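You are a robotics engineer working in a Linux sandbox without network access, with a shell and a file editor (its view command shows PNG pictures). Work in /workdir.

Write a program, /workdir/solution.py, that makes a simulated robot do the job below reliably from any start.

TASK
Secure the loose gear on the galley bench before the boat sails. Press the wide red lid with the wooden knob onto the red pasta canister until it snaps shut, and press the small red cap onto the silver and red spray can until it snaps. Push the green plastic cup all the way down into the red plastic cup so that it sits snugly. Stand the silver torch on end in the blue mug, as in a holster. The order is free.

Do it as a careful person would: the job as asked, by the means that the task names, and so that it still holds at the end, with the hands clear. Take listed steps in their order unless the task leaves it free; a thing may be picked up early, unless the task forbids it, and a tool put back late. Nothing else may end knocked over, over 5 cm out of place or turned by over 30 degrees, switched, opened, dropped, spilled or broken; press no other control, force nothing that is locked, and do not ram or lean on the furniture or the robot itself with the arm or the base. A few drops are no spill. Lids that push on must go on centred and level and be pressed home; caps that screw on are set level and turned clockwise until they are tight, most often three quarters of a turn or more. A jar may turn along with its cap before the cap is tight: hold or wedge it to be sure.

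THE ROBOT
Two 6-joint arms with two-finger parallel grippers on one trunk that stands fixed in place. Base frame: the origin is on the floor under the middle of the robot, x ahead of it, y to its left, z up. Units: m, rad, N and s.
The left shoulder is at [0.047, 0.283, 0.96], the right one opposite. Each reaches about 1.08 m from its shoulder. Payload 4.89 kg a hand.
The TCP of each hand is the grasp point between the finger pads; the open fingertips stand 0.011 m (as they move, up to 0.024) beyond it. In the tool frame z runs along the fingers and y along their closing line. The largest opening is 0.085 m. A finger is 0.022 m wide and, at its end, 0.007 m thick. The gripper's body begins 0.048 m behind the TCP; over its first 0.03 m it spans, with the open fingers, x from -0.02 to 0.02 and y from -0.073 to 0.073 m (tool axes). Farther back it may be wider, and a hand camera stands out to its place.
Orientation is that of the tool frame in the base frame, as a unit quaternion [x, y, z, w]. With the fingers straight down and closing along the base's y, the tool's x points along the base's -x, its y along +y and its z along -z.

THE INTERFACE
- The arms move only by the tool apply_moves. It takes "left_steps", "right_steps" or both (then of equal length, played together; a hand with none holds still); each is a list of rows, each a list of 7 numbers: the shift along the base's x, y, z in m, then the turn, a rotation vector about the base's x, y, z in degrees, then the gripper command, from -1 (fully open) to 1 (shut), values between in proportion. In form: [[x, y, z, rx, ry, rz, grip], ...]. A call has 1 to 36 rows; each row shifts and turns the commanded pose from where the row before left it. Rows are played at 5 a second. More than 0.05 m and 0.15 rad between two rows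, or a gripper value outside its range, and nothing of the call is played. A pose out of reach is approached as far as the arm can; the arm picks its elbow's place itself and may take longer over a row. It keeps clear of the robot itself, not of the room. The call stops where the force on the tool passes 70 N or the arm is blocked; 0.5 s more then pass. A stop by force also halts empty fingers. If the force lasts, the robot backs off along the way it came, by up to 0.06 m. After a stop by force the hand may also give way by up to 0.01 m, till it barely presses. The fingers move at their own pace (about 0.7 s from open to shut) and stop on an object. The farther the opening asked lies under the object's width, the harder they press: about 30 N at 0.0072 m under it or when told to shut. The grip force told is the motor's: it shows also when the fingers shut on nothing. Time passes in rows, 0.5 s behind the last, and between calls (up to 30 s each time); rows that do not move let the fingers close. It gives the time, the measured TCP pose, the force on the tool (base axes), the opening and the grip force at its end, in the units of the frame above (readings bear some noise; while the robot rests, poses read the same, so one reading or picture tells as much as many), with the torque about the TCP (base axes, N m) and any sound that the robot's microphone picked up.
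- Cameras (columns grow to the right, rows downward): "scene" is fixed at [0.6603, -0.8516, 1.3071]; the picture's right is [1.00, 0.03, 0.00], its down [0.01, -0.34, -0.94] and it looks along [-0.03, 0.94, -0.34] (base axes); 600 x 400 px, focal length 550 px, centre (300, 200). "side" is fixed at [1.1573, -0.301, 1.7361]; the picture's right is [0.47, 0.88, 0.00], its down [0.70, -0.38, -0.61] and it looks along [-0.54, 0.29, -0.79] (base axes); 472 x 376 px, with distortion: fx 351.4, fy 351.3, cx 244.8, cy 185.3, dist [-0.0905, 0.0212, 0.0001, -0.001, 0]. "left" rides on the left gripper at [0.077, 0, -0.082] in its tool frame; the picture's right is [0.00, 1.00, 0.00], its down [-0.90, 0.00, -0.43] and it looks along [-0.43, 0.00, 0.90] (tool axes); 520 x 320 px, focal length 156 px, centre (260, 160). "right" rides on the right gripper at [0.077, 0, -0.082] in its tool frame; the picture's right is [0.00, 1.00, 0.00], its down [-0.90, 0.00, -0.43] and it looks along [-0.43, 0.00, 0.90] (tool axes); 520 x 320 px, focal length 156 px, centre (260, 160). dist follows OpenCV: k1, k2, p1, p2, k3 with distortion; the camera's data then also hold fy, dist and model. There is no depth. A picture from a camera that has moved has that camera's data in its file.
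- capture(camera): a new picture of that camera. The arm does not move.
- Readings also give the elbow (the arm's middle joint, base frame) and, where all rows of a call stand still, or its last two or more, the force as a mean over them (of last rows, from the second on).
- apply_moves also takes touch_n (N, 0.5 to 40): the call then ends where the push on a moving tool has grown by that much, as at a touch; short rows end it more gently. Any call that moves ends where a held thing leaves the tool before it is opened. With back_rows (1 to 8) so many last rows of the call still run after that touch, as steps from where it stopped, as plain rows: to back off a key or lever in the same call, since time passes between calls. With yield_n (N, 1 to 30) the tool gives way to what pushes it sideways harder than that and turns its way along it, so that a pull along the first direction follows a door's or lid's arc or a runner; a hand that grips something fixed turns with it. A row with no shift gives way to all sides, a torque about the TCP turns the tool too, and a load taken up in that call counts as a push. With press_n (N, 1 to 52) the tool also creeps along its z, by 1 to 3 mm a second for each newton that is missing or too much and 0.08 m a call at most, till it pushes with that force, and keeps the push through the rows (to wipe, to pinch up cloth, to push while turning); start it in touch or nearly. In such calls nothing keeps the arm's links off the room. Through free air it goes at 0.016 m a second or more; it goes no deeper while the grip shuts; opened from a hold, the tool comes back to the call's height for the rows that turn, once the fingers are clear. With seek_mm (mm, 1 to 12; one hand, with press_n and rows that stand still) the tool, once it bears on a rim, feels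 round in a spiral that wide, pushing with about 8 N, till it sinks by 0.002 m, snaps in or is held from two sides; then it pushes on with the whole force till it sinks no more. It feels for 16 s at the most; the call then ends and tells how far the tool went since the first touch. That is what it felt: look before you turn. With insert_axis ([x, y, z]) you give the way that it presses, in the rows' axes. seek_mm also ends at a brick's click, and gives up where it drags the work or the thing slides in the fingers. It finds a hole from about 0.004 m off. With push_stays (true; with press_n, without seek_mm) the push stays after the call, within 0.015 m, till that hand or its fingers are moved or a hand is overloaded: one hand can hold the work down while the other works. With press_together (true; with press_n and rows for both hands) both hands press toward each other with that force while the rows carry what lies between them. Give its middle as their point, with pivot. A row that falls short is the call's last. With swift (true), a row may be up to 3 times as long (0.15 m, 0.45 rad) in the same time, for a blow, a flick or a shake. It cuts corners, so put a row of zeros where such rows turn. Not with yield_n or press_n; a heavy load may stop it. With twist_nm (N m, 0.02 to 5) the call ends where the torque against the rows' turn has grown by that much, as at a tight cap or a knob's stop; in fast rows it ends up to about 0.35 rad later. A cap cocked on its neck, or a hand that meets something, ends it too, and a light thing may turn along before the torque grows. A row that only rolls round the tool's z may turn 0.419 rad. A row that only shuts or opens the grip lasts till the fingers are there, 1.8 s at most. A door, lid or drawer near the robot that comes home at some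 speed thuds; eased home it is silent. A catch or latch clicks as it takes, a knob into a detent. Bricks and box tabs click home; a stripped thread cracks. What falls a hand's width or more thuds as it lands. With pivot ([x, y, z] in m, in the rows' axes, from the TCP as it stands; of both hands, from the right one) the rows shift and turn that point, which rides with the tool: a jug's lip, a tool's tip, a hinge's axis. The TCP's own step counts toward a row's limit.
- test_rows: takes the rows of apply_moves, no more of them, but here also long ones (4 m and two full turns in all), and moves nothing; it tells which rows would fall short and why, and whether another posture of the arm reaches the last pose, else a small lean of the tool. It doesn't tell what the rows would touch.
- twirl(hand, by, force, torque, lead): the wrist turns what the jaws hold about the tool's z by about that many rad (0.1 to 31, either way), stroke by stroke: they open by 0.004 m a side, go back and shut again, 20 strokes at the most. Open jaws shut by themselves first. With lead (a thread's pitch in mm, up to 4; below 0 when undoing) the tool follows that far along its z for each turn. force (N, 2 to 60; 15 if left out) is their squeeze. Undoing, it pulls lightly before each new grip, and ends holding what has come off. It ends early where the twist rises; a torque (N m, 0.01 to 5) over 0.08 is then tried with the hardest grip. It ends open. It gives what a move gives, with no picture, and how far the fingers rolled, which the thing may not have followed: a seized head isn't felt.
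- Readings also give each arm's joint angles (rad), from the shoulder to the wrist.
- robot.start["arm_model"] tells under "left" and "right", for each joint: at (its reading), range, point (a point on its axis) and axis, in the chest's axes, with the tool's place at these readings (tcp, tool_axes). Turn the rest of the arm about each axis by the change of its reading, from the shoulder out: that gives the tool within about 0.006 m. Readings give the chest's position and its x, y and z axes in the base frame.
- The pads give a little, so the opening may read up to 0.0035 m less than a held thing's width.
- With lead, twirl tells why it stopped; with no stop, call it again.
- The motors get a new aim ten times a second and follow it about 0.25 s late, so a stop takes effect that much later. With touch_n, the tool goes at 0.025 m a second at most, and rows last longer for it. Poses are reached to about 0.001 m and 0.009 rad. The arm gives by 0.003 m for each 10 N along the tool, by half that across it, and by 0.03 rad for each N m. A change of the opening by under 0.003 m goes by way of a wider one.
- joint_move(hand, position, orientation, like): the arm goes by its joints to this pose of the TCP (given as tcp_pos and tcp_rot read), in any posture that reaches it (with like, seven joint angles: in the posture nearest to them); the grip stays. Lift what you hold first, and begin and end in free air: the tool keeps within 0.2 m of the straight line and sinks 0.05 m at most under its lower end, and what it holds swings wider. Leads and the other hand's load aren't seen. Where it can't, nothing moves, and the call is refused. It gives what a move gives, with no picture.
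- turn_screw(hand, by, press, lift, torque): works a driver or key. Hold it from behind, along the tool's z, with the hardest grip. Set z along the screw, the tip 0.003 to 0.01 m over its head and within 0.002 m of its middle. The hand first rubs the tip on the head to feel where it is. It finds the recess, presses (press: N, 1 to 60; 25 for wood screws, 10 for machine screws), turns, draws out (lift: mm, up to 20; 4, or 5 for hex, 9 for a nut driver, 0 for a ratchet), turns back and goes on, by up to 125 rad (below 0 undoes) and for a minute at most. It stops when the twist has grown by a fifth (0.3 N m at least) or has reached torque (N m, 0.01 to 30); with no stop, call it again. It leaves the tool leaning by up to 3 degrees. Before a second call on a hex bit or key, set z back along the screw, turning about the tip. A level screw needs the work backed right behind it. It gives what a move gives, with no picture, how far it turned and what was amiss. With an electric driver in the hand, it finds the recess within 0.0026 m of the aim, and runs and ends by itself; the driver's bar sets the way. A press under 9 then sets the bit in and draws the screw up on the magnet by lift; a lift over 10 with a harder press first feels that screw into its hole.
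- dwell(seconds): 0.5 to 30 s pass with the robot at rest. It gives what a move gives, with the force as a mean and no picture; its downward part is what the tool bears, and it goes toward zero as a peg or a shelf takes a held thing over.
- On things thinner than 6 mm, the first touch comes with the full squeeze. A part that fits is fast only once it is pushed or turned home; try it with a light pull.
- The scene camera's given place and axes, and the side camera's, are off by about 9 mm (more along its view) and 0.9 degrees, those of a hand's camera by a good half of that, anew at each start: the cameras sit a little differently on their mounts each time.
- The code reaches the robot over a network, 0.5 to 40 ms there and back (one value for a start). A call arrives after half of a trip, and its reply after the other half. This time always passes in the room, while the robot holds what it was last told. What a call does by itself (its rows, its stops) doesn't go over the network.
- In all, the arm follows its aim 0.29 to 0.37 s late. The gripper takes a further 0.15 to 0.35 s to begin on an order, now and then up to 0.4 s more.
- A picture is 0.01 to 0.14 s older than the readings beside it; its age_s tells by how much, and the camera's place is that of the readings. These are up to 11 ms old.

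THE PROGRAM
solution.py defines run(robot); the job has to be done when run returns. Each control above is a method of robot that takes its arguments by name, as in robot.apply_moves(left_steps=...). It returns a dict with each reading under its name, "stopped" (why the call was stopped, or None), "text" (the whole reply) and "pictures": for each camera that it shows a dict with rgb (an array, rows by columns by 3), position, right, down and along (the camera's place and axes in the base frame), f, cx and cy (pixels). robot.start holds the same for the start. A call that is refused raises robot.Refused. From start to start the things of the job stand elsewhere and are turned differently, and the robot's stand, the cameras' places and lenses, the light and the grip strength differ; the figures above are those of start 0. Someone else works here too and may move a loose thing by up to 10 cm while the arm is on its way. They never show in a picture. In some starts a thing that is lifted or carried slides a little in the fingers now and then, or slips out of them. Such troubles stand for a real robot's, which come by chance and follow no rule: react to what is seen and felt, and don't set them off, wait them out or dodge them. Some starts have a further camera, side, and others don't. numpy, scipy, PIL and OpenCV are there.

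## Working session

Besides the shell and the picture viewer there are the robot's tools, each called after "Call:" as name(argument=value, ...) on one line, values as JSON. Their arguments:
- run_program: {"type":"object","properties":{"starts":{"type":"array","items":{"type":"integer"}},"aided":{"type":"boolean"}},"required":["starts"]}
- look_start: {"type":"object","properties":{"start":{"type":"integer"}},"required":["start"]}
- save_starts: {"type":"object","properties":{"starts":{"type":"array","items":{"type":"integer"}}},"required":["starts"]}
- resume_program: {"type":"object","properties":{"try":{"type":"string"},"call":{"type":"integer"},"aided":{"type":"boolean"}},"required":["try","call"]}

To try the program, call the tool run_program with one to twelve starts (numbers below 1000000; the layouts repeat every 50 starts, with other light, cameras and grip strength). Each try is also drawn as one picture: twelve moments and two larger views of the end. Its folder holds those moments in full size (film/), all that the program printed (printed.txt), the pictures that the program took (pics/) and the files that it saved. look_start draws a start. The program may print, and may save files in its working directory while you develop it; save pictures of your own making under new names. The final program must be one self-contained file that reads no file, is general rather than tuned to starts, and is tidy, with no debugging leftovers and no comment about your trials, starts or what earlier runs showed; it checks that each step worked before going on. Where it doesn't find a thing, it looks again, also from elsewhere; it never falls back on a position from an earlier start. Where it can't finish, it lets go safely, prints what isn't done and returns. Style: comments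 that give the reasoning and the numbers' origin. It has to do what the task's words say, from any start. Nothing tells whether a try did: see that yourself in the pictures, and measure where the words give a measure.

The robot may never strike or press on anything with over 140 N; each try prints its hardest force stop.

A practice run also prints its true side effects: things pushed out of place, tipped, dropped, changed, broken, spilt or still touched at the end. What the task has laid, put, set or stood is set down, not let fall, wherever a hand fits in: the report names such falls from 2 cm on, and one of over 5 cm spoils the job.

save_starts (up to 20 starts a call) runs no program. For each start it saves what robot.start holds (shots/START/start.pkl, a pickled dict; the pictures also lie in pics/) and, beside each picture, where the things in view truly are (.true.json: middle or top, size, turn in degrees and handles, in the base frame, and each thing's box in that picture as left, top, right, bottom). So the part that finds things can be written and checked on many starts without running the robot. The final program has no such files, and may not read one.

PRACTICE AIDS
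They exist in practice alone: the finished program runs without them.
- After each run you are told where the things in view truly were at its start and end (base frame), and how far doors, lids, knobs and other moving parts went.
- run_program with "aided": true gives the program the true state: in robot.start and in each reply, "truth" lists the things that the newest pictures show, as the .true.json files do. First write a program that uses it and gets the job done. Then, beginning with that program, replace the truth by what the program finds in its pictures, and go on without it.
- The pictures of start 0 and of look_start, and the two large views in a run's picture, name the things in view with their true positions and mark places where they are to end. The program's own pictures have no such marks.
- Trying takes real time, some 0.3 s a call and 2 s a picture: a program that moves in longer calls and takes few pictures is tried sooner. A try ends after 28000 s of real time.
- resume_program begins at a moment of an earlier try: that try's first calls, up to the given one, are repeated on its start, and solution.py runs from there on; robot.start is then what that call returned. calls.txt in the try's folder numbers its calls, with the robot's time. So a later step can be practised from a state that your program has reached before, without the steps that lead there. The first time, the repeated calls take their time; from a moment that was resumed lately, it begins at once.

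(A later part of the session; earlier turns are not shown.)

```bash
cd /workdir && cat src/20_vision.py
```

```text
# ---------------------------------------------------------------- pictures

SIGHT = 0.55          # farther off, a hand camera has under 0.3 pixels to the mm


def finger_reach(opening):
    """How far the fingertips stand beyond the TCP: 0.011 m wide open, 0.024 m shut."""
    return 0.024 - 0.013 * (opening / FULL_OPENING) ** 2.5


def picture_pose(picture):
    return np.array(picture["position"], float), np.array([picture[k] for k in ("right", "down", "along")], float).T


class Camera:
    """A hand camera: its lens, its told place on the tool, and how far it truly sits from there."""

    def __init__(self, picture, tcp, tool):
        eye, axes = picture_pose(picture)
        self.place, self.axes = tool.T @ (eye - tcp), tool.T @ axes
        self.focal, self.shape = picture["f"], picture["rgb"].shape[:2]
        self.centre = np.array([picture["cx"], picture["cy"]]) - 0.5   # pixels count from their middles
        self.error = np.zeros(6)       # shift and rotation vector, in the camera's axes


class Sight:
    """What a hand camera would have before it at a pose of the tool, with these things about."""

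    def __init__(self, camera, tcp, tool, opening, things):
        self.camera, self.tcp, self.tool, self.opening, self.things = camera, tcp, tool, opening, things

    @property
    def eye(self):
        return self.tcp + self.tool @ (self.camera.place + self.camera.axes @ self.camera.error[:3])

    @property
    def axes(self):
        return self.tool @ self.camera.axes @ turn(self.camera.error[3:])

    def project(self, points):
        local = (points - self.eye) @ self.axes
        return self.camera.focal * local[..., :2] / np.maximum(local[..., 2:], 1e-3) + self.camera.centre

    def sees(self, points):
        """Whether the points are ahead of the camera and near enough to make things out."""
        rays = points - self.eye
        return (np.linalg.norm(rays, axis=-1) < SIGHT) & (unit(rays) @ self.axes[:, 2] > 0.35)

    def others(self, kind):
        return [thing for thing in self.things if thing.kind is not kind]

    def clear(self, things=()):
        """1 where the picture shows the room; 0 on the border, the own fingers and these things."""
        half, tip = self.opening / 2, finger_reach(self.opening)
        # Each part is the hull of rectangles (half width in x, y from, y to, z) in the tool frame.
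        pad = [(0.012, half, half + 0.008, tip), (0.014, half, half + 0.016, tip - 0.038)]
        links = [(0.019, half - 0.004, half + 0.022, tip - 0.038), (0.02, 0.006, 0.075, -0.085)]
        palm = [(0.021, 0.0, 0.03, -0.051), (0.038, 0.0, 0.038, -0.075)]
        hulls = [self.tcp + [(x, side * y, z) for w, *ys, z in part for x in (-w, w) for y in ys] @ self.tool.T
                 for part, side in product((pad, links, palm), (1, -1))]
        eye, ahead = self.eye, self.axes[:, 2]
        hulls += [outline(t.kind, t.foot[None], t.axis[None], eye, 0.01)[2] for t in things]
        clear = np.zeros(self.camera.shape, np.uint8)
        clear[1:-1, 1:-1] = 1
        for points in hulls:
            points = points[(points - eye) @ ahead > 0.01]
            if len(points):
                cv2.fillConvexPoly(clear, cv2.convexHull(self.project(points).astype(np.int32)), 0)
        return cv2.erode(clear, np.ones((5, 5), np.uint8))

    def trace(self, kind, feet, axes, gap, clear):
        """The outlines in the clear part of the picture: placement, height, point, pixel, outward direction."""
        which, heights, points, normals = outline(kind, feet, axes, self.eye, gap)
        pixels = self.project(points)
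        seen = pick(clear, pixels) > 0
        return which[seen], heights[seen], points[seen], pixels[seen], unit(normals[seen] @ self.axes[:, :2])

    def shows(self, thing):
        """The part of a thing's outline that nothing hides: points, pixels, outward directions."""
        _, _, points, pixels, out = self.trace(thing.kind, thing.foot[None], thing.axis[None], 0.003, self.clear())
        rays = points[:, None] + np.linspace(0.02, 0.9, 30)[:, None] * (self.eye - points)[:, None]
        free = self.sees(points)
        for other in self.others(thing.kind):
            free &= other.distance(rays).min(axis=1, initial=1.0) > 0.002
        return points[free], pixels[free], out[free]


class View(Sight):
    """A picture of a hand camera, with what the searches need of it."""

    def __init__(self, camera, picture, opening, things):
        eye, axes = picture_pose(picture)
        tool = axes @ camera.axes.T
        super().__init__(camera, eye - tool @ camera.place, tool, opening, things)

        # The bench is the bright, nearly grey part of any picture: it sets white.
        rgb = picture["rgb"].astype(np.float32)
        grey = rgb[(rgb.min(axis=2) > 0.7 * rgb.max(axis=2)) & (rgb.max(axis=2) > 90)]
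        red, green, blue = cv2.split(rgb / (np.median(grey, axis=0) if len(grey) > 500 else 200.0))
        self.tones = cv2.merge([(red + green + blue) / 3, red - green, blue - green])
        value = np.maximum(np.maximum(red, green), blue) + 0.05
        dx, dy = (cv2.Sobel(blur(self.tones, 0.6), -1, *order, scale=1 / 8) for order in ((1, 0), (0, 1)))
        steep = dot(dx, dx) + dot(dy, dy)
        # The way that edges run, as a doubled angle, so that crossing edges cancel in a blur.
        self.grain = cv2.merge([dot(dx, dx) - dot(dy, dy), 2 * dot(dx, dy)]) / (steep + 0.03 ** 2)[..., None]
        busy, greyish = ramp(np.sqrt(steep), 0.015, 0.045), ramp(np.abs(red - blue) / value, 0.4, 0.2)
        self.colours = {
            # Varnished wood is as far from grey as the red things, but has more green than blue.
            "red": ramp((red - green) / value, 0.15, 0.4) * ramp((blue - green) / value, -0.22, -0.1),
            "green": ramp((green - np.maximum(red, blue)) / value, 0.05, 0.2),
            "blue": ramp((blue - red) / value, 0.1, 0.3),
            # Bare metal is grey like the bench, but full of highlights.
            "silver": greyish * busy,
        }
        plain = (busy < 0.5) & (np.abs(self.tones[..., 1:]).max(axis=2) < 0.15) & (self.tones[..., 0] > 0.45)
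        self.bare = cv2.erode(plain.astype(np.uint8), np.ones((5, 5), np.uint8))


def blur(image, width):
    return cv2.GaussianBlur(image, (0, 0), width)


def pick(image, pixels):
    """The nearest pixels' values; beyond the picture, those of its border."""
    column = np.clip(pixels[..., 0] + 0.5, 0, image.shape[1] - 1).astype(int)
    row = np.clip(pixels[..., 1] + 0.5, 0, image.shape[0] - 1).astype(int)
    return image[row, column]


# ---------------------------------------------------------------- fitting outlines to edges

# How a thing may differ from its given pose: rows of (shift, rotation vector).
ON_BENCH = np.diag([0.05, 0.05, 0, 0, 0, 0.5])
LOOSE = np.diag([0.01, 0.01, 0.01, 0.15, 0.15, 0])
ON_MOUNT = np.array([0.005] * 3 + [0.008] * 3)          # a camera: about 5 mm and half a degree


def edges(view, thing, reach):
    """Looks for the thing's edge within reach pixels of each outline point that nothing hides.

    Gives the points, their outward pixel directions, how far out the edge lies and how sure it is.
    """
    points, pixels, out = view.shows(thing)
    if not len(points):
        return points, out, np.zeros(0), np.zeros(0)
    step = 0.25
    offsets = np.arange(-reach - 2, reach + 2 + step, step)
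    across = (pixels[:, None] + offsets[:, None] * out[:, None]).astype(np.float32)
    tones = cv2.remap(view.tones, across, None, cv2.INTER_CUBIC, borderMode=cv2.BORDER_REPLICATE)
    # Shadows and gloss shift a coloured thing's brightness edge, but not its colour edge.
    weights = [1.0 if thing.kind.colour == "silver" else 0.35, 1.0, 1.0]
    slope = np.linalg.norm(ndimage.gaussian_filter1d(tones, 0.6 / step, axis=1, order=1) * weights, axis=2) / step
    crests = (slope > np.roll(slope, 1, axis=1)) & (slope >= np.roll(slope, -1, axis=1)) & (np.abs(offsets) <= reach)
    merit = crests * slope * np.exp(-0.5 * (offsets / reach) ** 2)
    rows, best = np.arange(len(points)), np.clip(merit.argmax(axis=1), 1, len(offsets) - 2)
    before, top, after = (slope[rows, best + k] for k in (-1, 0, 1))
    vertex = np.clip(0.5 * (before - after) / np.minimum(before - 2 * top + after, -1e-9), -1, 1)
    return points, out, offsets[best] + step * vertex, ramp(merit[rows, best], 0.01, 0.05)


def fit(things, views, freedom=ON_BENCH, cameras=(), reaches=(5, 3, 2, 2, 2)):
    """Moves the things, and the given cameras on their mounts, till the outlines lie on the edges.

    Gives the things as fitted, each with its support: the share of its outline that then
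    has an edge within a pixel, or from close by within the profile's own error of 1.2 mm.
    """
    things = list(things)
    scale = block_diag(*[freedom.T] * len(things), *[np.diag(ON_MOUNT)] * len(cameras))
    gone = np.concatenate([np.zeros(6 * len(things))] + [camera.error / ON_MOUNT for camera in cameras])
    for reach in reaches:
        parts = []
        for view, (k, thing) in product(views, enumerate(things)):
            points, out, miss, sure = edges(view, thing, reach)
            # How the outline moves along its normal, in pixels, as the point moves in space.
            axes, rays = view.axes, points - view.eye
            local = rays @ axes
            push = view.camera.focal / local[:, 2:] * np.c_[out, -dot(out, local[:, :2]) / local[:, 2]] @ axes.T
            slope = np.zeros((len(points), len(scale)))
            slope[:, 6 * k:6 * k + 6] = np.c_[push, np.cross(points - thing.middle, push)]
            if view.camera in cameras:
                m = 6 * (len(things) + cameras.index(view.camera))
                slope[:, m:m + 6] = -np.c_[push @ axes, np.cross(rays, push) @ axes]
            slack = np.maximum(0.0012 * view.camera.focal / local[:, 2], 1.0)
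            parts.append((slope @ scale, miss, sure, slack, np.full(len(miss), k)))
        slope, miss, sure, slack, owner = (np.concatenate(column) for column in zip(*parts))
        step = np.zeros(len(scale))
        for width in reach * np.array([1.0, 0.5, 0.3, 0.25]):      # Cauchy weights, ever narrower
            weighted = slope.T * sure / (1 + ((miss - slope @ step) / width) ** 2)
            step = np.linalg.solve(weighted @ slope + np.eye(len(scale)), weighted @ miss - gone)
        gone += step
        changes = (scale @ step).reshape(-1, 6)
        for k, (thing, change) in enumerate(zip(things, changes)):
            rotation = turn(change[3:])
            things[k] = thing.moved(rotation, thing.middle + change[:3] - rotation @ thing.middle)
        for camera, change in zip(cameras, changes[len(things):]):
            camera.error += change
    good = sure * (np.abs(miss - slope @ step) < slack)
    return [(thing, good[owner == k].sum() / max(np.sum(owner == k), 30)) for k, thing in enumerate(things)]


# ---------------------------------------------------------------- searching

def likeness(kind, feet, axes, views, slack, masked=True):
    """For each placement, how well the pictures show the kind there, up to 1.

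    An edge runs along the outline and, where the thing is painted, its colour lies inside
    and not outside.  slack is how many pixels the outline may be off.
    """
    gap = 0.003 * slack ** 1.5
    total, count = np.zeros((2, len(feet)))
    for view in views:
        near = np.nonzero(view.sees(feet + kind.height / 2 * axes))[0]
        clear = view.clear(view.others(kind) if masked else ())
        which, heights, _, pixels, out = view.trace(kind, feet[near], axes[near], gap, clear)
        doubled = np.c_[out[:, 0] ** 2 - out[:, 1] ** 2, 2 * out[:, 0] * out[:, 1]]
        edge = dot(pick(blur(view.grain, slack / 2), pixels), doubled)
        colour = blur(view.colours[kind.colour], slack / 2)
        contrast = pick(colour, pixels - slack * out) * (1 - pick(colour, pixels + (slack + 1) * out))
        total += np.bincount(near[which], np.where(heights < kind.painted, contrast * (1 + edge) / 2, edge), len(feet))
        count += np.bincount(near[which], minlength=len(feet))
    return total / (count + 0.1 / gap)      # 0.1 m of outline in doubt: a glimpse can't be sure


def grid(low, high, cell, height):
    xs, ys = np.meshgrid(*(np.arange(a, b, cell) for a, b in zip(low, high)), indexing="ij")
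    return np.stack([xs, ys, np.full_like(xs, height)], axis=-1)


def peaks(places, scores, count, apart):
    """The indices of the best scores whose places lie that far apart."""
    best, scores = [], scores.copy()
    while len(best) < count and scores.max(initial=0) > 0:
        best.append(scores.argmax())
        scores[np.linalg.norm(places - places[best[-1]], axis=1) < apart] = 0
    return best


def standing(kind, views, low, high, axis=UP):
    """The likeliest places for a kind to stand between two corners of the bench, best first."""
    places = grid(low, high, 0.016, BENCH + kind.height * (axis[2] < 0)).reshape(-1, 3)
    around = np.array(list(product((-1, 0, 1), (-1, 0, 1), [0])))
    for slack, count, apart, step in ((4, 40, 0.02, 0.008), (3, 20, 0.02, 0.004), (2, 4, 0.04, 0)):
        scores = likeness(kind, places, np.tile(axis, (len(places), 1)), views, slack)
        feet = places[peaks(places, scores, count, apart)]
        places = (feet[:, None] + step * around).reshape(-1, 3)
    return [Thing(kind, foot, axis) for foot in feet]


def lying(kind, views, low, high):
    """The likeliest ways for a kind to lie between two corners of the bench.

    A lying thing is low, so the pictures agree on it in a plan at the height of its axis.
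    There it is a patch of its colour that ends on all sides, unlike the rack or the cloth.
    """
    cell, margin = 0.004, 0.12
    points = grid(np.subtract(low, margin), np.add(high, margin), cell, BENCH + 0.9 * kind.radius)
    total, weight = np.zeros((2, *points.shape[:2]))
    for view in views:
        pixels, rays = view.project(points), points - view.eye
        seen = pick(view.clear(view.others(kind)), pixels) * view.sees(points) / dot(rays, rays)
        total, weight = total + seen * pick(view.colours[kind.colour], pixels), weight + seen
    plan, known = total / np.maximum(weight, 1e-6), (weight > 0).astype(float)

    def mean(window):
        sums, counts = (cv2.filter2D(image, -1, window.astype(float)) for image in (plan, known))
        return sums / np.maximum(counts, 0.7 * window.sum())

    offsets = grid([-margin] * 2, [margin + cell / 2] * 2, cell, 0)
    yaws, scores = np.radians(np.arange(0, 180, 7.5)), []
    for yaw in yaws:
        along, across = offsets @ level(yaw), offsets @ level(yaw + np.pi / 2)
        beyond, beside = np.abs(along) - kind.height / 2, np.abs(across) - kind.r.mean()
        rim = np.abs(np.maximum(beyond, beside) - 0.02) < 0.01
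        sides = [(beside > beyond) & (across > 0), (beside > beyond) & (across < 0), beyond > beside]
        scores.append(mean((beyond < 0) & (beside < 0)) - np.max([mean(rim & side) for side in sides], axis=0))
    inner = np.all((points[..., :2] >= low) & (points[..., :2] <= high), axis=-1)
    places, yaws, scores = points[inner], yaws[np.argmax(scores, axis=0)][inner], np.max(scores, axis=0)[inner]
    return [laid(kind, places[i], yaws[i] + flip) for i in peaks(places, scores, 3, 0.06) for flip in (0, np.pi)]


def likeliest(poses, views):
    """Of many poses of one thing, a few unlike ones that the pictures show best."""
    kind, feet, axes = poses[0].kind, np.array([p.foot for p in poses]), np.array([p.axis for p in poses])
    scores = likeness(kind, feet, axes, views, 3, masked=False)
    return [poses[i] for i in peaks(np.c_[feet, feet + kind.height * axes], scores, 4, 0.012)]


def perched(kind, target, seat, views):
    """The likeliest ways for a kind to sit on its target: home, skewed on the rim, or leaning inside."""
    skews = [(0, 0), (0.008, 0), (0.02, 0), (0, 0.1), (0.008, 0.2), (0.008, -0.2), (0.014, -0.45)]
    poses = [Thing(kind, target.at(height) + away * way, unit(UP + slope * way))
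             for height, way, (away, slope) in product(np.arange(seat, target.kind.height + 0.004, 0.007),
                                                       level(np.arange(12) * np.pi / 6), skews)]
    return poses[:1] + likeliest(poses, views)


def covering(thing, views):
    """How much of a painted thing's top shows its colour.  It tells a lid from the bare rim below it."""
    kind = thing.kind
    ring = thing.at(min(kind.height, kind.painted)) + 0.6 * kind.radius * level(np.arange(12) * np.pi / 6)
    shares = [pick(view.colours[kind.colour], pixels)[pick(view.clear(), pixels) > 0]
              for view in views for pixels in [view.project(ring)]]
    return np.concatenate(shares + [[0.0]]).mean() if kind.painted else 1.0


def best_of(candidates, views, freedom=ON_BENCH, reaches=(5, 3, 2, 2, 2)):
    """Fits each candidate to the pictures; gives the best and how sure it is, up to 1."""
    best, sureness = None, 0.0
    for candidate in candidates:
        (thing, support), = fit([candidate], views, freedom, reaches=reaches)
        look = likeness(thing.kind, thing.foot[None], thing.axis[None], views, 2, masked=False)[0]
        if support * look > sureness ** 2:
            best, sureness = thing, np.sqrt(support * look)
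    return best, sureness


class Clutter:
    """Where things other than the job's may stand on the bench, and how high.

    The bench is free where the pictures show it bare, or agree on a flat pattern like the
    cloth's.  What is dark or hidden counts as clutter too, so it is shunned, not forbidden.
    """

    CELL, LOW, HIGH = 0.004, (0.1, -0.9), (1.3, 0.9)

    def __init__(self, views, things):
        floor = grid(self.LOW, self.HIGH, self.CELL, BENCH)
        seen, bare, patterns = [], [], []
        for view in views:
            pixels = view.project(floor)
            brightness = pick(view.tones[..., 0], pixels)
            seen.append(pick(view.clear(things), pixels) * view.sees(floor))
            bare.append(seen[-1] * pick(view.bare, pixels))
            patterns.append(seen[-1] * (blur(brightness, 1.0) - blur(brightness, 3.0)))
        votes, everyone = 0, sum(patterns)
        for plain, own in zip(bare, patterns):
            rest = everyone - own
            agreement = blur(own * rest, 3.0) / np.sqrt(blur(own * own, 3.0) * blur(rest * rest, 3.0) + 1e-8)
            votes = votes + (plain | (agreement > 0.75))
        taken = votes <= 0.4 * sum(seen)
        for thing in things:                   # these are known better, and will move
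            taken &= thing.distance(floor + 0.01 * UP, with_handle=True) > 0.03
        # The dish rack is the tallest clutter within reach; the bottles stand along the back.
        ahead = floor[..., 0]
        self.heights = ndimage.median_filter(taken, 7) * np.where(ahead < 1.04, 0.12, 0.26)
        # Near the robot there is only the low rail of the bench's edge, and then its own stand.
        self.heights[ahead < 0.6] = 0.01
        self.heights[ahead < 0.25] = 0.26
        self.heights = ndimage.maximum_filter(self.heights, 7)

    def top(self, points):
        return BENCH + pick(self.heights.T, (points[..., :2] - self.LOW) / self.CELL)
```

```bash
cd /workdir && cat src/30_arm.py
```

```text
# ---------------------------------------------------------------- the arms
#
# The fingers always close along a level line, so a pose is (x, y, z, yaw, lean): the fingers
# point down, leaning toward the yaw, and the camera rides on the side away from the yaw.

class Trouble(Exception):
    """A step did not go as planned, and has to be begun again from a fresh look."""


def tool_axes(poses):
    yaw, lean = poses[..., 3], poses[..., 4, None]
    along, closing = level(yaw) * np.sin(lean) - UP * np.cos(lean), level(yaw + np.pi / 2)
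    return np.stack([np.cross(closing, along), closing, along], axis=-1)


def raised(poses, height):
    return poses + np.multiply.outer(height, [0, 0, 1, 0, 0])


def between(start, end, shares):
    return start + np.multiply.outer(shares, end - start)


def posture(hand, poses):
    """The elbow-up posture for each pose: joint angles (NaN out of reach), and points of wrist and forearm.

    The lengths are those of robot.start["arm_model"].  The left arm mirrors the right one.
    """
    mirror = np.array([1, -1 if hand == "left" else 1, 1])
    base, upper, fore, offset = np.array([0.06, -0.42, 0.96]), 0.425, 0.392, 0.134
    tool = tool_axes(poses) * mirror[:, None]
    x, z = tool[..., 0], tool[..., 2]
    wrist = poses[:, :3] * mirror - 0.242 * z - base
    with np.errstate(invalid="ignore"):
        swing = np.arctan2(wrist[:, 1], wrist[:, 0]) - np.arcsin(offset / np.hypot(wrist[:, 0], wrist[:, 1]))
        ahead, side = level(swing), level(swing + np.pi / 2)
        link = unit(np.cross(z, side))
        knuckle = wrist - 0.1 * link
        out, up = dot(knuckle, ahead), knuckle[:, 2]
        elbow = np.arccos((out ** 2 + up ** 2 - upper ** 2 - fore ** 2) / (2 * upper * fore))
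    shoulder = np.arctan2(out, up) - np.arctan2(fore * np.sin(elbow), upper + fore * np.cos(elbow))
    pitch = (shoulder + elbow + np.arctan2(link[:, 2], dot(link, ahead)) + 1.3) % (2 * np.pi) - 1.3
    roll = np.arctan2(-dot(x, np.cross(z, link)), -dot(x, link))
    angles = np.c_[swing, shoulder, elbow, pitch, np.arccos(dot(z, side)), roll]
    bend, end = upper * (np.sin(shoulder)[:, None] * ahead + np.cos(shoulder)[:, None] * UP), knuckle - offset * side
    points = np.stack([wrist, knuckle, (knuckle + end) / 2, *between(end, bend, [0, 0.16, 0.32, 0.5])], axis=1)
    return angles, np.nan_to_num((points + base) * mirror)


# The joints' ranges, less 0.15 rad; the elbow and the wrist's middle joint keep off their dead points.
JOINT_RANGES = np.array([(-2.8, 2.8), (-1.5, 1.8), (0.25, 2.7), (-1.0, 4.6), (0.35, 2.8), (-2.9, 2.9)])
WRIST_RADIUS = 0.062
# The hand as balls (x, y, z, radius) in the tool frame: links, palm, body, camera and its rod.
HAND_BALLS = np.array([(0, 0.053, -0.058, 0.022), (0, -0.053, -0.058, 0.022), (0, 0.035, -0.088, 0.026),
                       (0, -0.035, -0.088, 0.026), (0, 0, -0.075, 0.025), (0, 0, -0.12, 0.042), (0, 0, -0.18, 0.045),
                       (0.083, 0, -0.094, 0.026), (0.05, 0, -0.12, 0.022), (-0.038, 0, -0.105, 0.024)])


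def finger_balls(opening):
    tip = finger_reach(opening)
    return np.array([(0, side * (opening / 2 + out), tip - back, radius) for side in (1, -1)
                     for out, back, radius in ((0.003, 0.01, 0.011), (0.008, 0.028, 0.013), (0.014, 0.046, 0.017))])


class Arm:
    """One arm with its camera and what it holds."""

    def __init__(self, robot, hand):
        self.robot, self.hand = robot, hand
        self.reading = robot.start
        self.grip = -1.0
        self.held = None              # the thing in the fingers, in the tool frame
        self.heard = ""               # the sounds since this was last cleared
        self.camera = Camera(robot.start["pictures"][hand], self.tcp, self.tool)

    def read(self, name):
        return np.array(self.reading[f"{self.hand}_{name}"], float)

    @property
    def tcp(self):
        return self.read("tcp_pos")

    @property
    def tool(self):
        return Rotation.from_quat(self.read("tcp_rot")).as_matrix()

    @property
    def opening(self):
        return float(np.clip(self.read("gripper_width"), 0, FULL_OPENING))

    @property
    def pose(self):
        tool = self.tool
        yaw = bearing(tool[:, 1]) - np.pi / 2
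        return np.array([*self.tcp, yaw, np.arctan2(tool[:, 2] @ level(yaw), -tool[2, 2])])

    @property
    def load(self):
        """The held thing in the base frame."""
        return self.held.moved(self.tool, self.tcp)

    @property
    def safe_height(self):
        """The TCP's height at which the hand and its load clear the capped can, the tallest thing."""
        hang = self.tcp[2] - self.load.surface()[:, 2].min() if self.held else 0.0
        return BENCH + 0.21 + max(hang, 0.05)

    def hold(self, thing):
        self.held = thing.moved(self.tool.T, -self.tool.T @ self.tcp)

    def send(self, rows, **options):
        """Plays rows of (shift, turn); gives why they were stopped, or None."""
        steps = [[*map(float, row), self.grip] for row in rows]
        self.reading = self.robot.apply_moves(**{f"{self.hand}_steps": steps}, **options)
        self.heard += str(self.reading.get("heard", ""))
        return self.reading["stopped"]

    def follow(self, poses, **options):
        """Goes from the measured pose through these, one to a row; gives why it was stopped, or None."""
        places = np.vstack([self.tcp, poses[:, :3]])
        tools = Rotation.from_matrix(np.concatenate([self.tool[None], tool_axes(poses)]))
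        rows = np.c_[np.diff(places, axis=0), (tools[1:] * tools[:-1].inv()).as_rotvec(degrees=True)]
        for first in range(0, len(rows), 36):
            stopped = self.send(rows[first:first + 36], **options)
            if stopped:
                return stopped
        return None

    def path(self, corners):
        """Poses along straight legs through the corners.  Each leg is eased, so that it ends true."""
        start = self.pose
        start[3] += 2 * np.pi * np.round((corners[0][3] - start[3]) / (2 * np.pi))
        legs = []
        for end in corners:
            # The fastest row stays within four fifths of a row's limits, 0.05 m and 0.15 rad.
            size = max(np.linalg.norm((end - start)[:3]) / 0.04, np.linalg.norm((end - start)[3:]) / 0.11)
            speeds = np.ones(2 + int(np.ceil(size)))
            for k, share in ((1, 0.67), (0, 0.33)):
                speeds[k] = speeds[-1 - k] = share
            if size > 0.01:
                legs.append(between(start, end, np.cumsum(speeds) / speeds.sum()))
            start = end
        return np.vstack(legs + [start])

    def move(self, *corners, guard=None):
        """Goes through the corners.  With a guard (N) it goes slowly, and a touch is trouble."""
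        for _ in range(3):
            stopped = self.follow(self.path(corners), **({"touch_n": guard} if guard else {}))
            if stopped and "left the tool" in stopped and self.held is None:
                continue                      # said of a thing that has only been pressed
            if stopped:
                raise Trouble(f"the {self.hand} arm was stopped: {stopped}")
            break
        if np.linalg.norm(self.tcp - corners[-1][:3]) > 0.015:
            raise Trouble(f"the {self.hand} arm fell short")

    def settle(self, pose):
        """Takes out the last millimetres."""
        for _ in range(3):
            if np.linalg.norm(self.tcp - pose[:3]) > 0.0007:
                self.move(pose)

    def push(self, depth, force, step):
        """Goes straight down by steps till the push has grown by the force; gives whether it met anything."""
        count = int(np.clip(np.ceil(depth / step), 1, 36))
        stopped = self.send([(0, 0, -depth / count, 0, 0, 0)] * count, touch_n=force)
        if stopped and "left the tool" in stopped:
            raise Trouble(f"the {self.hand} hand lost its hold")
        # A weak grip slides before it gives the whole force.
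        return bool(stopped) or self.read("wrist_force")[2] > 4

    def set_opening(self, opening):
        self.grip = float(np.clip(1 - 2 * opening / FULL_OPENING, -1, 1))
        self.send(np.zeros((1, 6)))           # such a row lasts till the fingers are there
```

```bash
cd /workdir && cat src/40_plan.py
```

```text
# ---------------------------------------------------------------- choosing poses

@dataclass(frozen=True)
class Job:
    """A thing to be put on or into another.  Heights count from each one's foot."""
    text: str
    kind: Kind
    target: Kind
    seat: float           # the height on the target where the thing's foot ends
    hold: float           # the height where the fingers take the thing
    width: float          # how wide it is there
    room: float           # how far below that the fingertips may reach
    opening: float        # of the fingers, on their way in and out
    push: float           # the force that brings it home
    lead: float           # how far above its seat the target already guides it
    tips: tuple = None    # for pressing on top of it: the fingers' opening and the height they meet
    snaps: bool = False


# The torch stands on its wide head, and is held just behind its switch, where its weight
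# twists it least in the fingers.
JOBS = [
    Job("press the wide lid onto the pasta canister", LID, CANISTER, seat=0.1215, hold=0.038, width=0.021,
        room=0.0115, opening=0.06, push=15, lead=0.008, tips=(0.045, 0.023), snaps=True),
    Job("press the cap onto the spray can", CAP, CAN, seat=0.13, hold=0.026, width=0.066,
        room=0.02, opening=FULL_OPENING, push=22, lead=0.008, tips=(0.01, 0.046), snaps=True),
    Job("stand the torch in the mug", TORCH, MUG, seat=0.004, hold=0.106, width=0.028,
        room=0.022, opening=0.07, push=2.5, lead=0.03),
    Job("push the green cup into the red cup", GREEN_CUP, RED_CUP, seat=0.0445, hold=0.092, width=0.0735,
        room=0.03, opening=FULL_OPENING, push=12, lead=0.052, tips=(0.066, 0.1)),
]
YAWS = np.radians(np.arange(0, 360, 10))
LEANS = np.radians(np.arange(-75, 76, 7.5))


def strain(hand, poses, opening, things, clutter, held=None, handled=()):
    """How ill each pose suits the arm: 0 is easy, infinite is out of reach or in collision.

    held is a thing in the tool frame.  The things in handled stand in for those of their
    kinds; the fingers and the held thing may touch them, and the hand may come closer.
    """
    angles, wrist = posture(hand, poses)
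    margins = np.nan_to_num(np.minimum(angles - JOINT_RANGES[:, 0], JOINT_RANGES[:, 1] - angles), nan=-1).min(axis=1)
    balls = [HAND_BALLS, finger_balls(opening)]
    if held:
        balls.append(np.pad(held.surface(), ((0, 0), (0, 1))))
    balls = np.vstack(balls)
    centres = np.concatenate([wrist, poses[:, None, :3] + balls[:, :3] @ tool_axes(poses).transpose(0, 2, 1)], axis=1)
    radii = np.append([WRIST_RADIUS] * wrist.shape[1], balls[:, 3])
    body = wrist.shape[1] + len(HAND_BALLS)
    gaps = (centres[:, :body, 2] - radii[:body] - BENCH).min(axis=1)
    for thing in things:
        if all(thing.kind is not other.kind for other in handled):
            gaps = np.minimum(gaps, (thing.distance(centres, with_handle=True) - radii).min(axis=1))
    for thing in handled:
        gaps = np.minimum(gaps, 2 * (thing.distance(centres[:, :body], with_handle=True) - radii[:body]).min(axis=1))
    cost = ramp(margins, 0.4, 0) ** 2 + 3 * ramp(gaps, 0.035, 0) ** 2
    if clutter:
        spread = np.where(np.arange(len(radii)) < body, 0.7 * radii, radii + 0.01)[:, None]
        tops = np.array([clutter.top(centres + spread * way) for way in level(np.arange(4) * np.pi / 2)])
        sunk = ramp((tops > BENCH) * (tops + 0.015 + radii - centres[..., 2]), 0, 0.04)
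        cost += 0.5 * sunk[..., :body].max(axis=0).sum(axis=1)
        # A thing must be taken where it is, but the fingers can choose its freer sides.
        cost += 2 * sunk[..., body:body + 6].mean(axis=(0, 2)) if handled else sunk[..., body:].max(axis=(0, 2))
    return np.where((margins > 0) & (gaps > 0.003), cost, np.inf)


def highest(hand, pose, height):
    """The pose raised to a height, or as near to it as the arm reaches."""
    poses = raised(pose, np.linspace(0, max(height - pose[2], 0), 20))
    reached = np.nan_to_num(posture(hand, poses)[0][:, 2]) > JOINT_RANGES[2, 0] + 0.1
    return poses[max(np.cumprod(reached).sum() - 1, 0)]


def route(hand, start, goal, cost_of):
    """The cheapest way to a pose: straight up, across, straight down.  Gives its corners, or None.

    The last joint can't turn all round, so the yaw may have to go the long way.  At the end of
    its reach the arm may have to draw in first, and a leaning hand to straighten before it turns.
    """
    best, best_cost = None, np.inf
    nearest = np.round((start[3] - goal[3]) / (2 * np.pi))
    shoulder = np.array([0.06, 0.42 if hand == "left" else -0.42])
    for vias, turns, rise in product(([], [0.5], [0.2, 0.8]), (0, 1, -1), (0, 0.03, 0.06, 0.1, 0.15)):
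        end = goal + [0, 0, 0, 2 * np.pi * (nearest + turns), 0]
        height = max(start[2], end[2]) + rise
        first, last = highest(hand, start, height), highest(hand, end, height)
        middles = between(first, last, vias)
        middles[:, 2] = height
        offsets = middles[:, :2] - shoulder
        middles[:, :2] = shoulder + unit(offsets) * np.minimum(np.linalg.norm(offsets, axis=1, keepdims=True), 0.7)
        if len(vias) == 2:
            middles[:, 3:] = (start[3], 0), (end[3], 0)
        corners = [start, first, *middles, last, end]
        sizes = np.linalg.norm(np.diff(corners, axis=0) * [1, 1, 1, 0.12, 0.2], axis=1)
        if sizes.sum() >= best_cost or abs(end[3] - start[3]) > 7:
            continue
        poses = np.vstack([between(a, b, np.linspace(0, 1, 2 + int(size / 0.015)))
                           for a, b, size in zip(corners, corners[1:], sizes)])
        costs = cost_of(poses)
        # The arm is at the start already: if that is tight, it only must not get worse.
        leaving = np.cumprod(np.isinf(costs)).astype(bool) & (np.arange(len(poses)) < 2 + sizes[0] / 0.015)
        cost = sizes.sum() + 0.1 * costs[~leaving].sum()
        if cost < best_cost and np.nanmax(np.abs(np.diff(posture(hand, poses)[0], axis=0))) < 1:
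            best, best_cost = corners, cost
    return best


def square_yaws(thing):
    """The yaws at which the fingers close square to a thing's axis: all, if it is upright."""
    yaws = bearing(thing.axis) + YAWS
    return yaws[np.abs(level(yaws + np.pi / 2) @ thing.axis) < 0.1]


def grasps(job, thing):
    """The poses from which the fingers can take the thing."""
    point = thing.at(job.hold)
    room = job.room if thing.upright else point[2] - BENCH - 0.003
    poses = np.array([(*point, yaw, lean) for yaw, lean in product(square_yaws(thing), LEANS)])
    # Draw back till the fingertips' lower corners (a finger is 0.022 m wide) clear what lies below.
    sin, cos = np.abs(np.sin(poses[:, 4])), np.cos(poses[:, 4])
    back = np.maximum(finger_reach(job.width) - (room - 0.011 * sin) / cos, 0)
    poses[:, :3] -= back[:, None] * tool_axes(poses)[..., 2]
    return poses[back < finger_reach(job.width) - 0.004]


def in_tool(thing, pose):
    tool = tool_axes(pose)
    return thing.moved(tool.T, -tool.T @ pose[:3])


def placings(held, goal):
    """The poses that bring a held thing into the goal's place, one for each of its square yaws."""
    poses = np.zeros((len(square_yaws(goal)), 5))
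    poses[:, 3] = square_yaws(goal)
    lean = np.arctan2(-held.axis[0], -held.axis[2]) - np.arctan2(level(poses[:, 3]) @ goal.axis, goal.axis[2])
    poses[:, 4] = (lean + np.pi) % (2 * np.pi) - np.pi
    poses[:, :3] = goal.foot - tool_axes(poses) @ held.foot
    return poses
```

```bash
cd /workdir && cat src/50_bench.py
```

```text
# ---------------------------------------------------------------- finding one's way about the bench

# In the order in which they are sought: each one found is masked out for those that look like it.
KINDS = [GREEN_CUP, CANISTER, LID, MUG, RED_CUP, CAP, CAN, TORCH]
WHOLE_BENCH = (0.42, -0.6), (1.1, 0.68)       # as far as the arms reach
LIKELY, SURE = 0.35, 0.5                      # worth a closer look; not reached by any look-alike
# Poses of the right hand that show its half of the bench from all sides; the left mirrors them.
SURVEY = np.array([(0.60, -0.22, 1.22, 0, 0), (0.84, -0.20, 1.15, 0, 0.26), (0.66, -0.40, 1.12, -1.3, -0.26),
                   (0.70, -0.17, 1.12, 1.3, 0), (0.62, -0.24, 1.13, 2.6, -0.35)])
PARKED = np.array([0.38, -0.55, 1.25, 0, 0])


def for_hand(hand, pose):
    return pose * [1, -1, 1, -1, 1] if hand == "left" else pose


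class Bench:
    """What is known of the bench, and how the arms move and look about on it."""

    def __init__(self, robot):
        self.robot = robot
        self.arms = [Arm(robot, hand) for hand in HANDS]
        self.things = {}              # by kind: where it was last seen; held and lost things are left out
        self.lost = {}                # by kind: where to begin looking for it
        self.views = {}               # by kind: pictures that show it where it is now
        self.rounds = 0               # how often the whole bench was looked over
        self.clutter = None

    @property
    def holder(self):
        return next((arm for arm in self.arms if arm.held), None)

    def costs(self, arm, poses, opening=None, held=None, handled=()):
        return strain(arm.hand, poses, arm.opening if opening is None else opening, self.things.values(),
                      self.clutter, held or arm.held, handled)

    def go(self, arm, goal):
        """Takes the arm to a pose through free air, once the other arm is parked; gives whether it could."""
        corners = route(arm.hand, arm.pose, goal, lambda poses: self.costs(arm, poses))
        if corners is None:
            return False
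        for other in self.arms:
            if other is not arm:
                self.park(other)
        arm.move(*corners)
        return True

    def travel(self, arm, goal):
        if not self.go(arm, goal):
            raise Trouble(f"the {arm.hand} arm has no clear way")

    def park(self, arm):
        parked = for_hand(arm.hand, PARKED)
        if np.linalg.norm(arm.tcp - parked[:3]) > 0.02:
            corners = route(arm.hand, arm.pose, parked, lambda poses: self.costs(arm, poses))
            if corners is None:
                raise Trouble(f"the {arm.hand} arm has no clear way back")
            arm.move(*corners)

    def rise(self, arm, height):
        arm.move(highest(arm.hand, arm.pose, height))

    def about(self, arm, pose=None):
        """The things that can hide one another, with the arm's load as it is at this pose."""
        if arm.held is None:
            return list(self.things.values())
        return [*self.things.values(), arm.load if pose is None else arm.held.moved(tool_axes(pose), pose[:3])]

    def look(self, arm):
        picture = self.robot.capture(camera=arm.hand)["pictures"][arm.hand]
        return View(arm.camera, picture, arm.opening, self.about(arm))

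    def look_at(self, arm, thing, height, turns, count):
        """Pictures of a thing from so many sides, with the TCP at a height and one of these (yaw, lean)."""
        poses = np.array([(*(thing.middle + away * level(way))[:2], height, *turn_)
                          for way, away, turn_ in product(YAWS[::3], (0.07, 0.12, 0.18), turns)])
        costs = self.costs(arm, poses)
        poses, costs = poses[costs < 3], costs[costs < 3]
        merits, sides = [], []
        for pose, cost in zip(poses, costs):
            sight = Sight(arm.camera, pose[:3], tool_axes(pose), arm.opening, self.about(arm, pose))
            ray = sight.eye - thing.middle
            merits.append(len(sight.shows(thing)[0]) / np.linalg.norm(ray) ** 0.5 / (1 + cost))
            sides.append(unit(ray))
        views = []
        for pose in poses[peaks(np.array(sides), np.array(merits), count + 2, 0.6)]:
            if len(views) < count and self.go(arm, pose):
                views.append(self.look(arm))
        return views

    def look_all_round(self):
        """Pictures of the whole bench, each time from somewhat different places."""
        aside = 0.06 * min(self.rounds, 1) * level(2.4 * self.rounds)
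        self.rounds += 1
        views = []
        for arm in [self.holder] if self.holder else self.arms:
            for pose in SURVEY:
                pose = for_hand(arm.hand, pose + [*aside, 0, 0])
                pose[2] = max(pose[2], arm.safe_height)
                if arm.held:
                    pose[4] = arm.pose[4]
                if self.go(arm, pose):
                    views.append(self.look(arm))
        return views

    def survey(self):
        """Finds the things, and by them how the cameras sit on the hands."""
        views, cameras = self.look_all_round(), [arm.camera for arm in self.arms]
        # A wrong guess or two is outvoted here, and the true cameras then tell right from wrong.
        painted = [kind for kind in KINDS if kind.painted]
        guesses = [thing for kind in painted for thing in standing(kind, views, *WHOLE_BENCH)[:1]]
        fit(guesses, views, cameras=cameras, reaches=(8, 6, 4, 3, 2))
        for kind in KINDS:
            self.find(kind, views, *WHOLE_BENCH)
            for view in views:
                view.things = list(self.things.values())
        fitted = fit(self.things.values(), views, cameras=cameras, reaches=(3, 2, 2))
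        self.things = {thing.kind: thing for thing, _ in fitted}
        self.clutter = Clutter(views, list(self.things.values()))

    def find(self, kind, views, low, high):
        """Seeks a thing between two corners of the bench: as it is kept, fallen over, or on its target."""
        others = [thing for thing in self.things.values() if thing.kind is not kind]
        job = next((job for job in JOBS if job.kind is kind), None)
        ways = [standing, lying] if job else [standing]
        best, sureness = None, LIKELY
        for way in ways[::-1] if kind is TORCH else ways:
            for candidate in way(kind, views, low, high) if sureness < SURE else ():
                if all(other.distance(candidate.middle) > 0.01 or other.foot[2] > candidate.middle[2] for other in others):
                    thing, sure = best_of([candidate], views)
                    if thing and self.clutter:            # what was there all along is a look-alike
                        sure -= 0.25 * np.mean(self.clutter.top(thing.surface()) > BENCH + 0.02)
                    if sure > sureness:
                        best, sureness = thing, sure
        if job and job.target in self.things and sureness < SURE:
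            thing, sure = best_of(perched(kind, self.things[job.target], job.seat, views), views, LOOSE)
            if sure > sureness and covering(thing, views) > 0.5:
                best = thing
        if best:
            self.note(best, views)
        return best is not None

    def note(self, thing, views=()):
        self.things[thing.kind], self.views[thing.kind] = thing, list(views)
        self.lost.pop(thing.kind, None)

    def lose(self, kind):
        self.lost[kind] = self.things.pop(kind).middle

    def locate(self, kind):
        """Finds a lost thing, first round its last place and then on the whole bench; gives whether it did."""
        if kind in self.lost:
            place = self.lost.pop(kind)
            arm = self.holder or self.arms[int(place[1] < 0)]
            turns = [arm.pose[3:]] if arm.held else list(product(YAWS[::9], (0, 0.45)))
            views = self.look_at(arm, Thing(kind, np.append(place[:2], BENCH), UP), arm.safe_height, turns, 3)
            if views:                 # it may have been moved by 0.1 m, or have rolled somewhat farther
                self.find(kind, views, place[:2] - 0.16, place[:2] + 0.16)
        if kind not in self.things:
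            views = self.look_all_round()
            return bool(views) and self.find(kind, views, *WHOLE_BENCH)
        return True

    def confirm(self, kind, view):
        """Checks in a new picture that a thing is still there, and betters its place."""
        thing = self.things[kind]
        if len(view.shows(thing)[0]) < 30:
            return
        views = [view] + [v for v in self.views[kind] if np.linalg.norm(v.eye - thing.middle) < 0.3]
        if abs(thing.axis[2]) < 0.2:
            # A lying thing's long sides fit just as well when it is shifted along them or turned round.
            poses = [laid(kind, thing.middle + shift * thing.axis, bearing(thing.axis) + flip)
                     for shift, flip in product(np.arange(-0.06, 0.061, 0.005), (0, np.pi))]
            thing = best_of([thing, *likeliest(poses, [view])], [view])[0] or thing
        if fit([thing], [view])[0][1] < 0.4:
            self.lose(kind)
            raise Trouble(f"the {kind.name} is not where it was")
        # Older pictures help only if the thing has not been moved since.
        (thing, _), = fit([thing], [view])
        views = [v for v in views if v is view or fit([thing], [v], 0 * ON_BENCH, reaches=(2,))[0][1] > 0.4]
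        self.note(fit([thing], views, reaches=(3, 2, 2))[0][0], views)

    def resting_places(self, kind, near):
        """Ways to stand or lay a thing on free parts of the bench, behind its rail; the nearest first."""
        places = grid((0.62, -0.45), (0.92, 0.46), 0.04, BENCH).reshape(-1, 3)
        others = [thing for thing in self.things.values() if thing.kind is not kind]
        for place in sorted(places, key=lambda place: np.linalg.norm((place - near)[:2])):
            ways = [laid(kind, place, yaw) for yaw in YAWS[::3]] if kind is TORCH else [Thing(kind, place, UP)]
            for thing in ways:
                points = thing.surface()
                if (self.clutter.top(points).max() <= BENCH
                        and all(other.distance(points, with_handle=True).min() > 0.03 for other in others)):
                    yield thing
```

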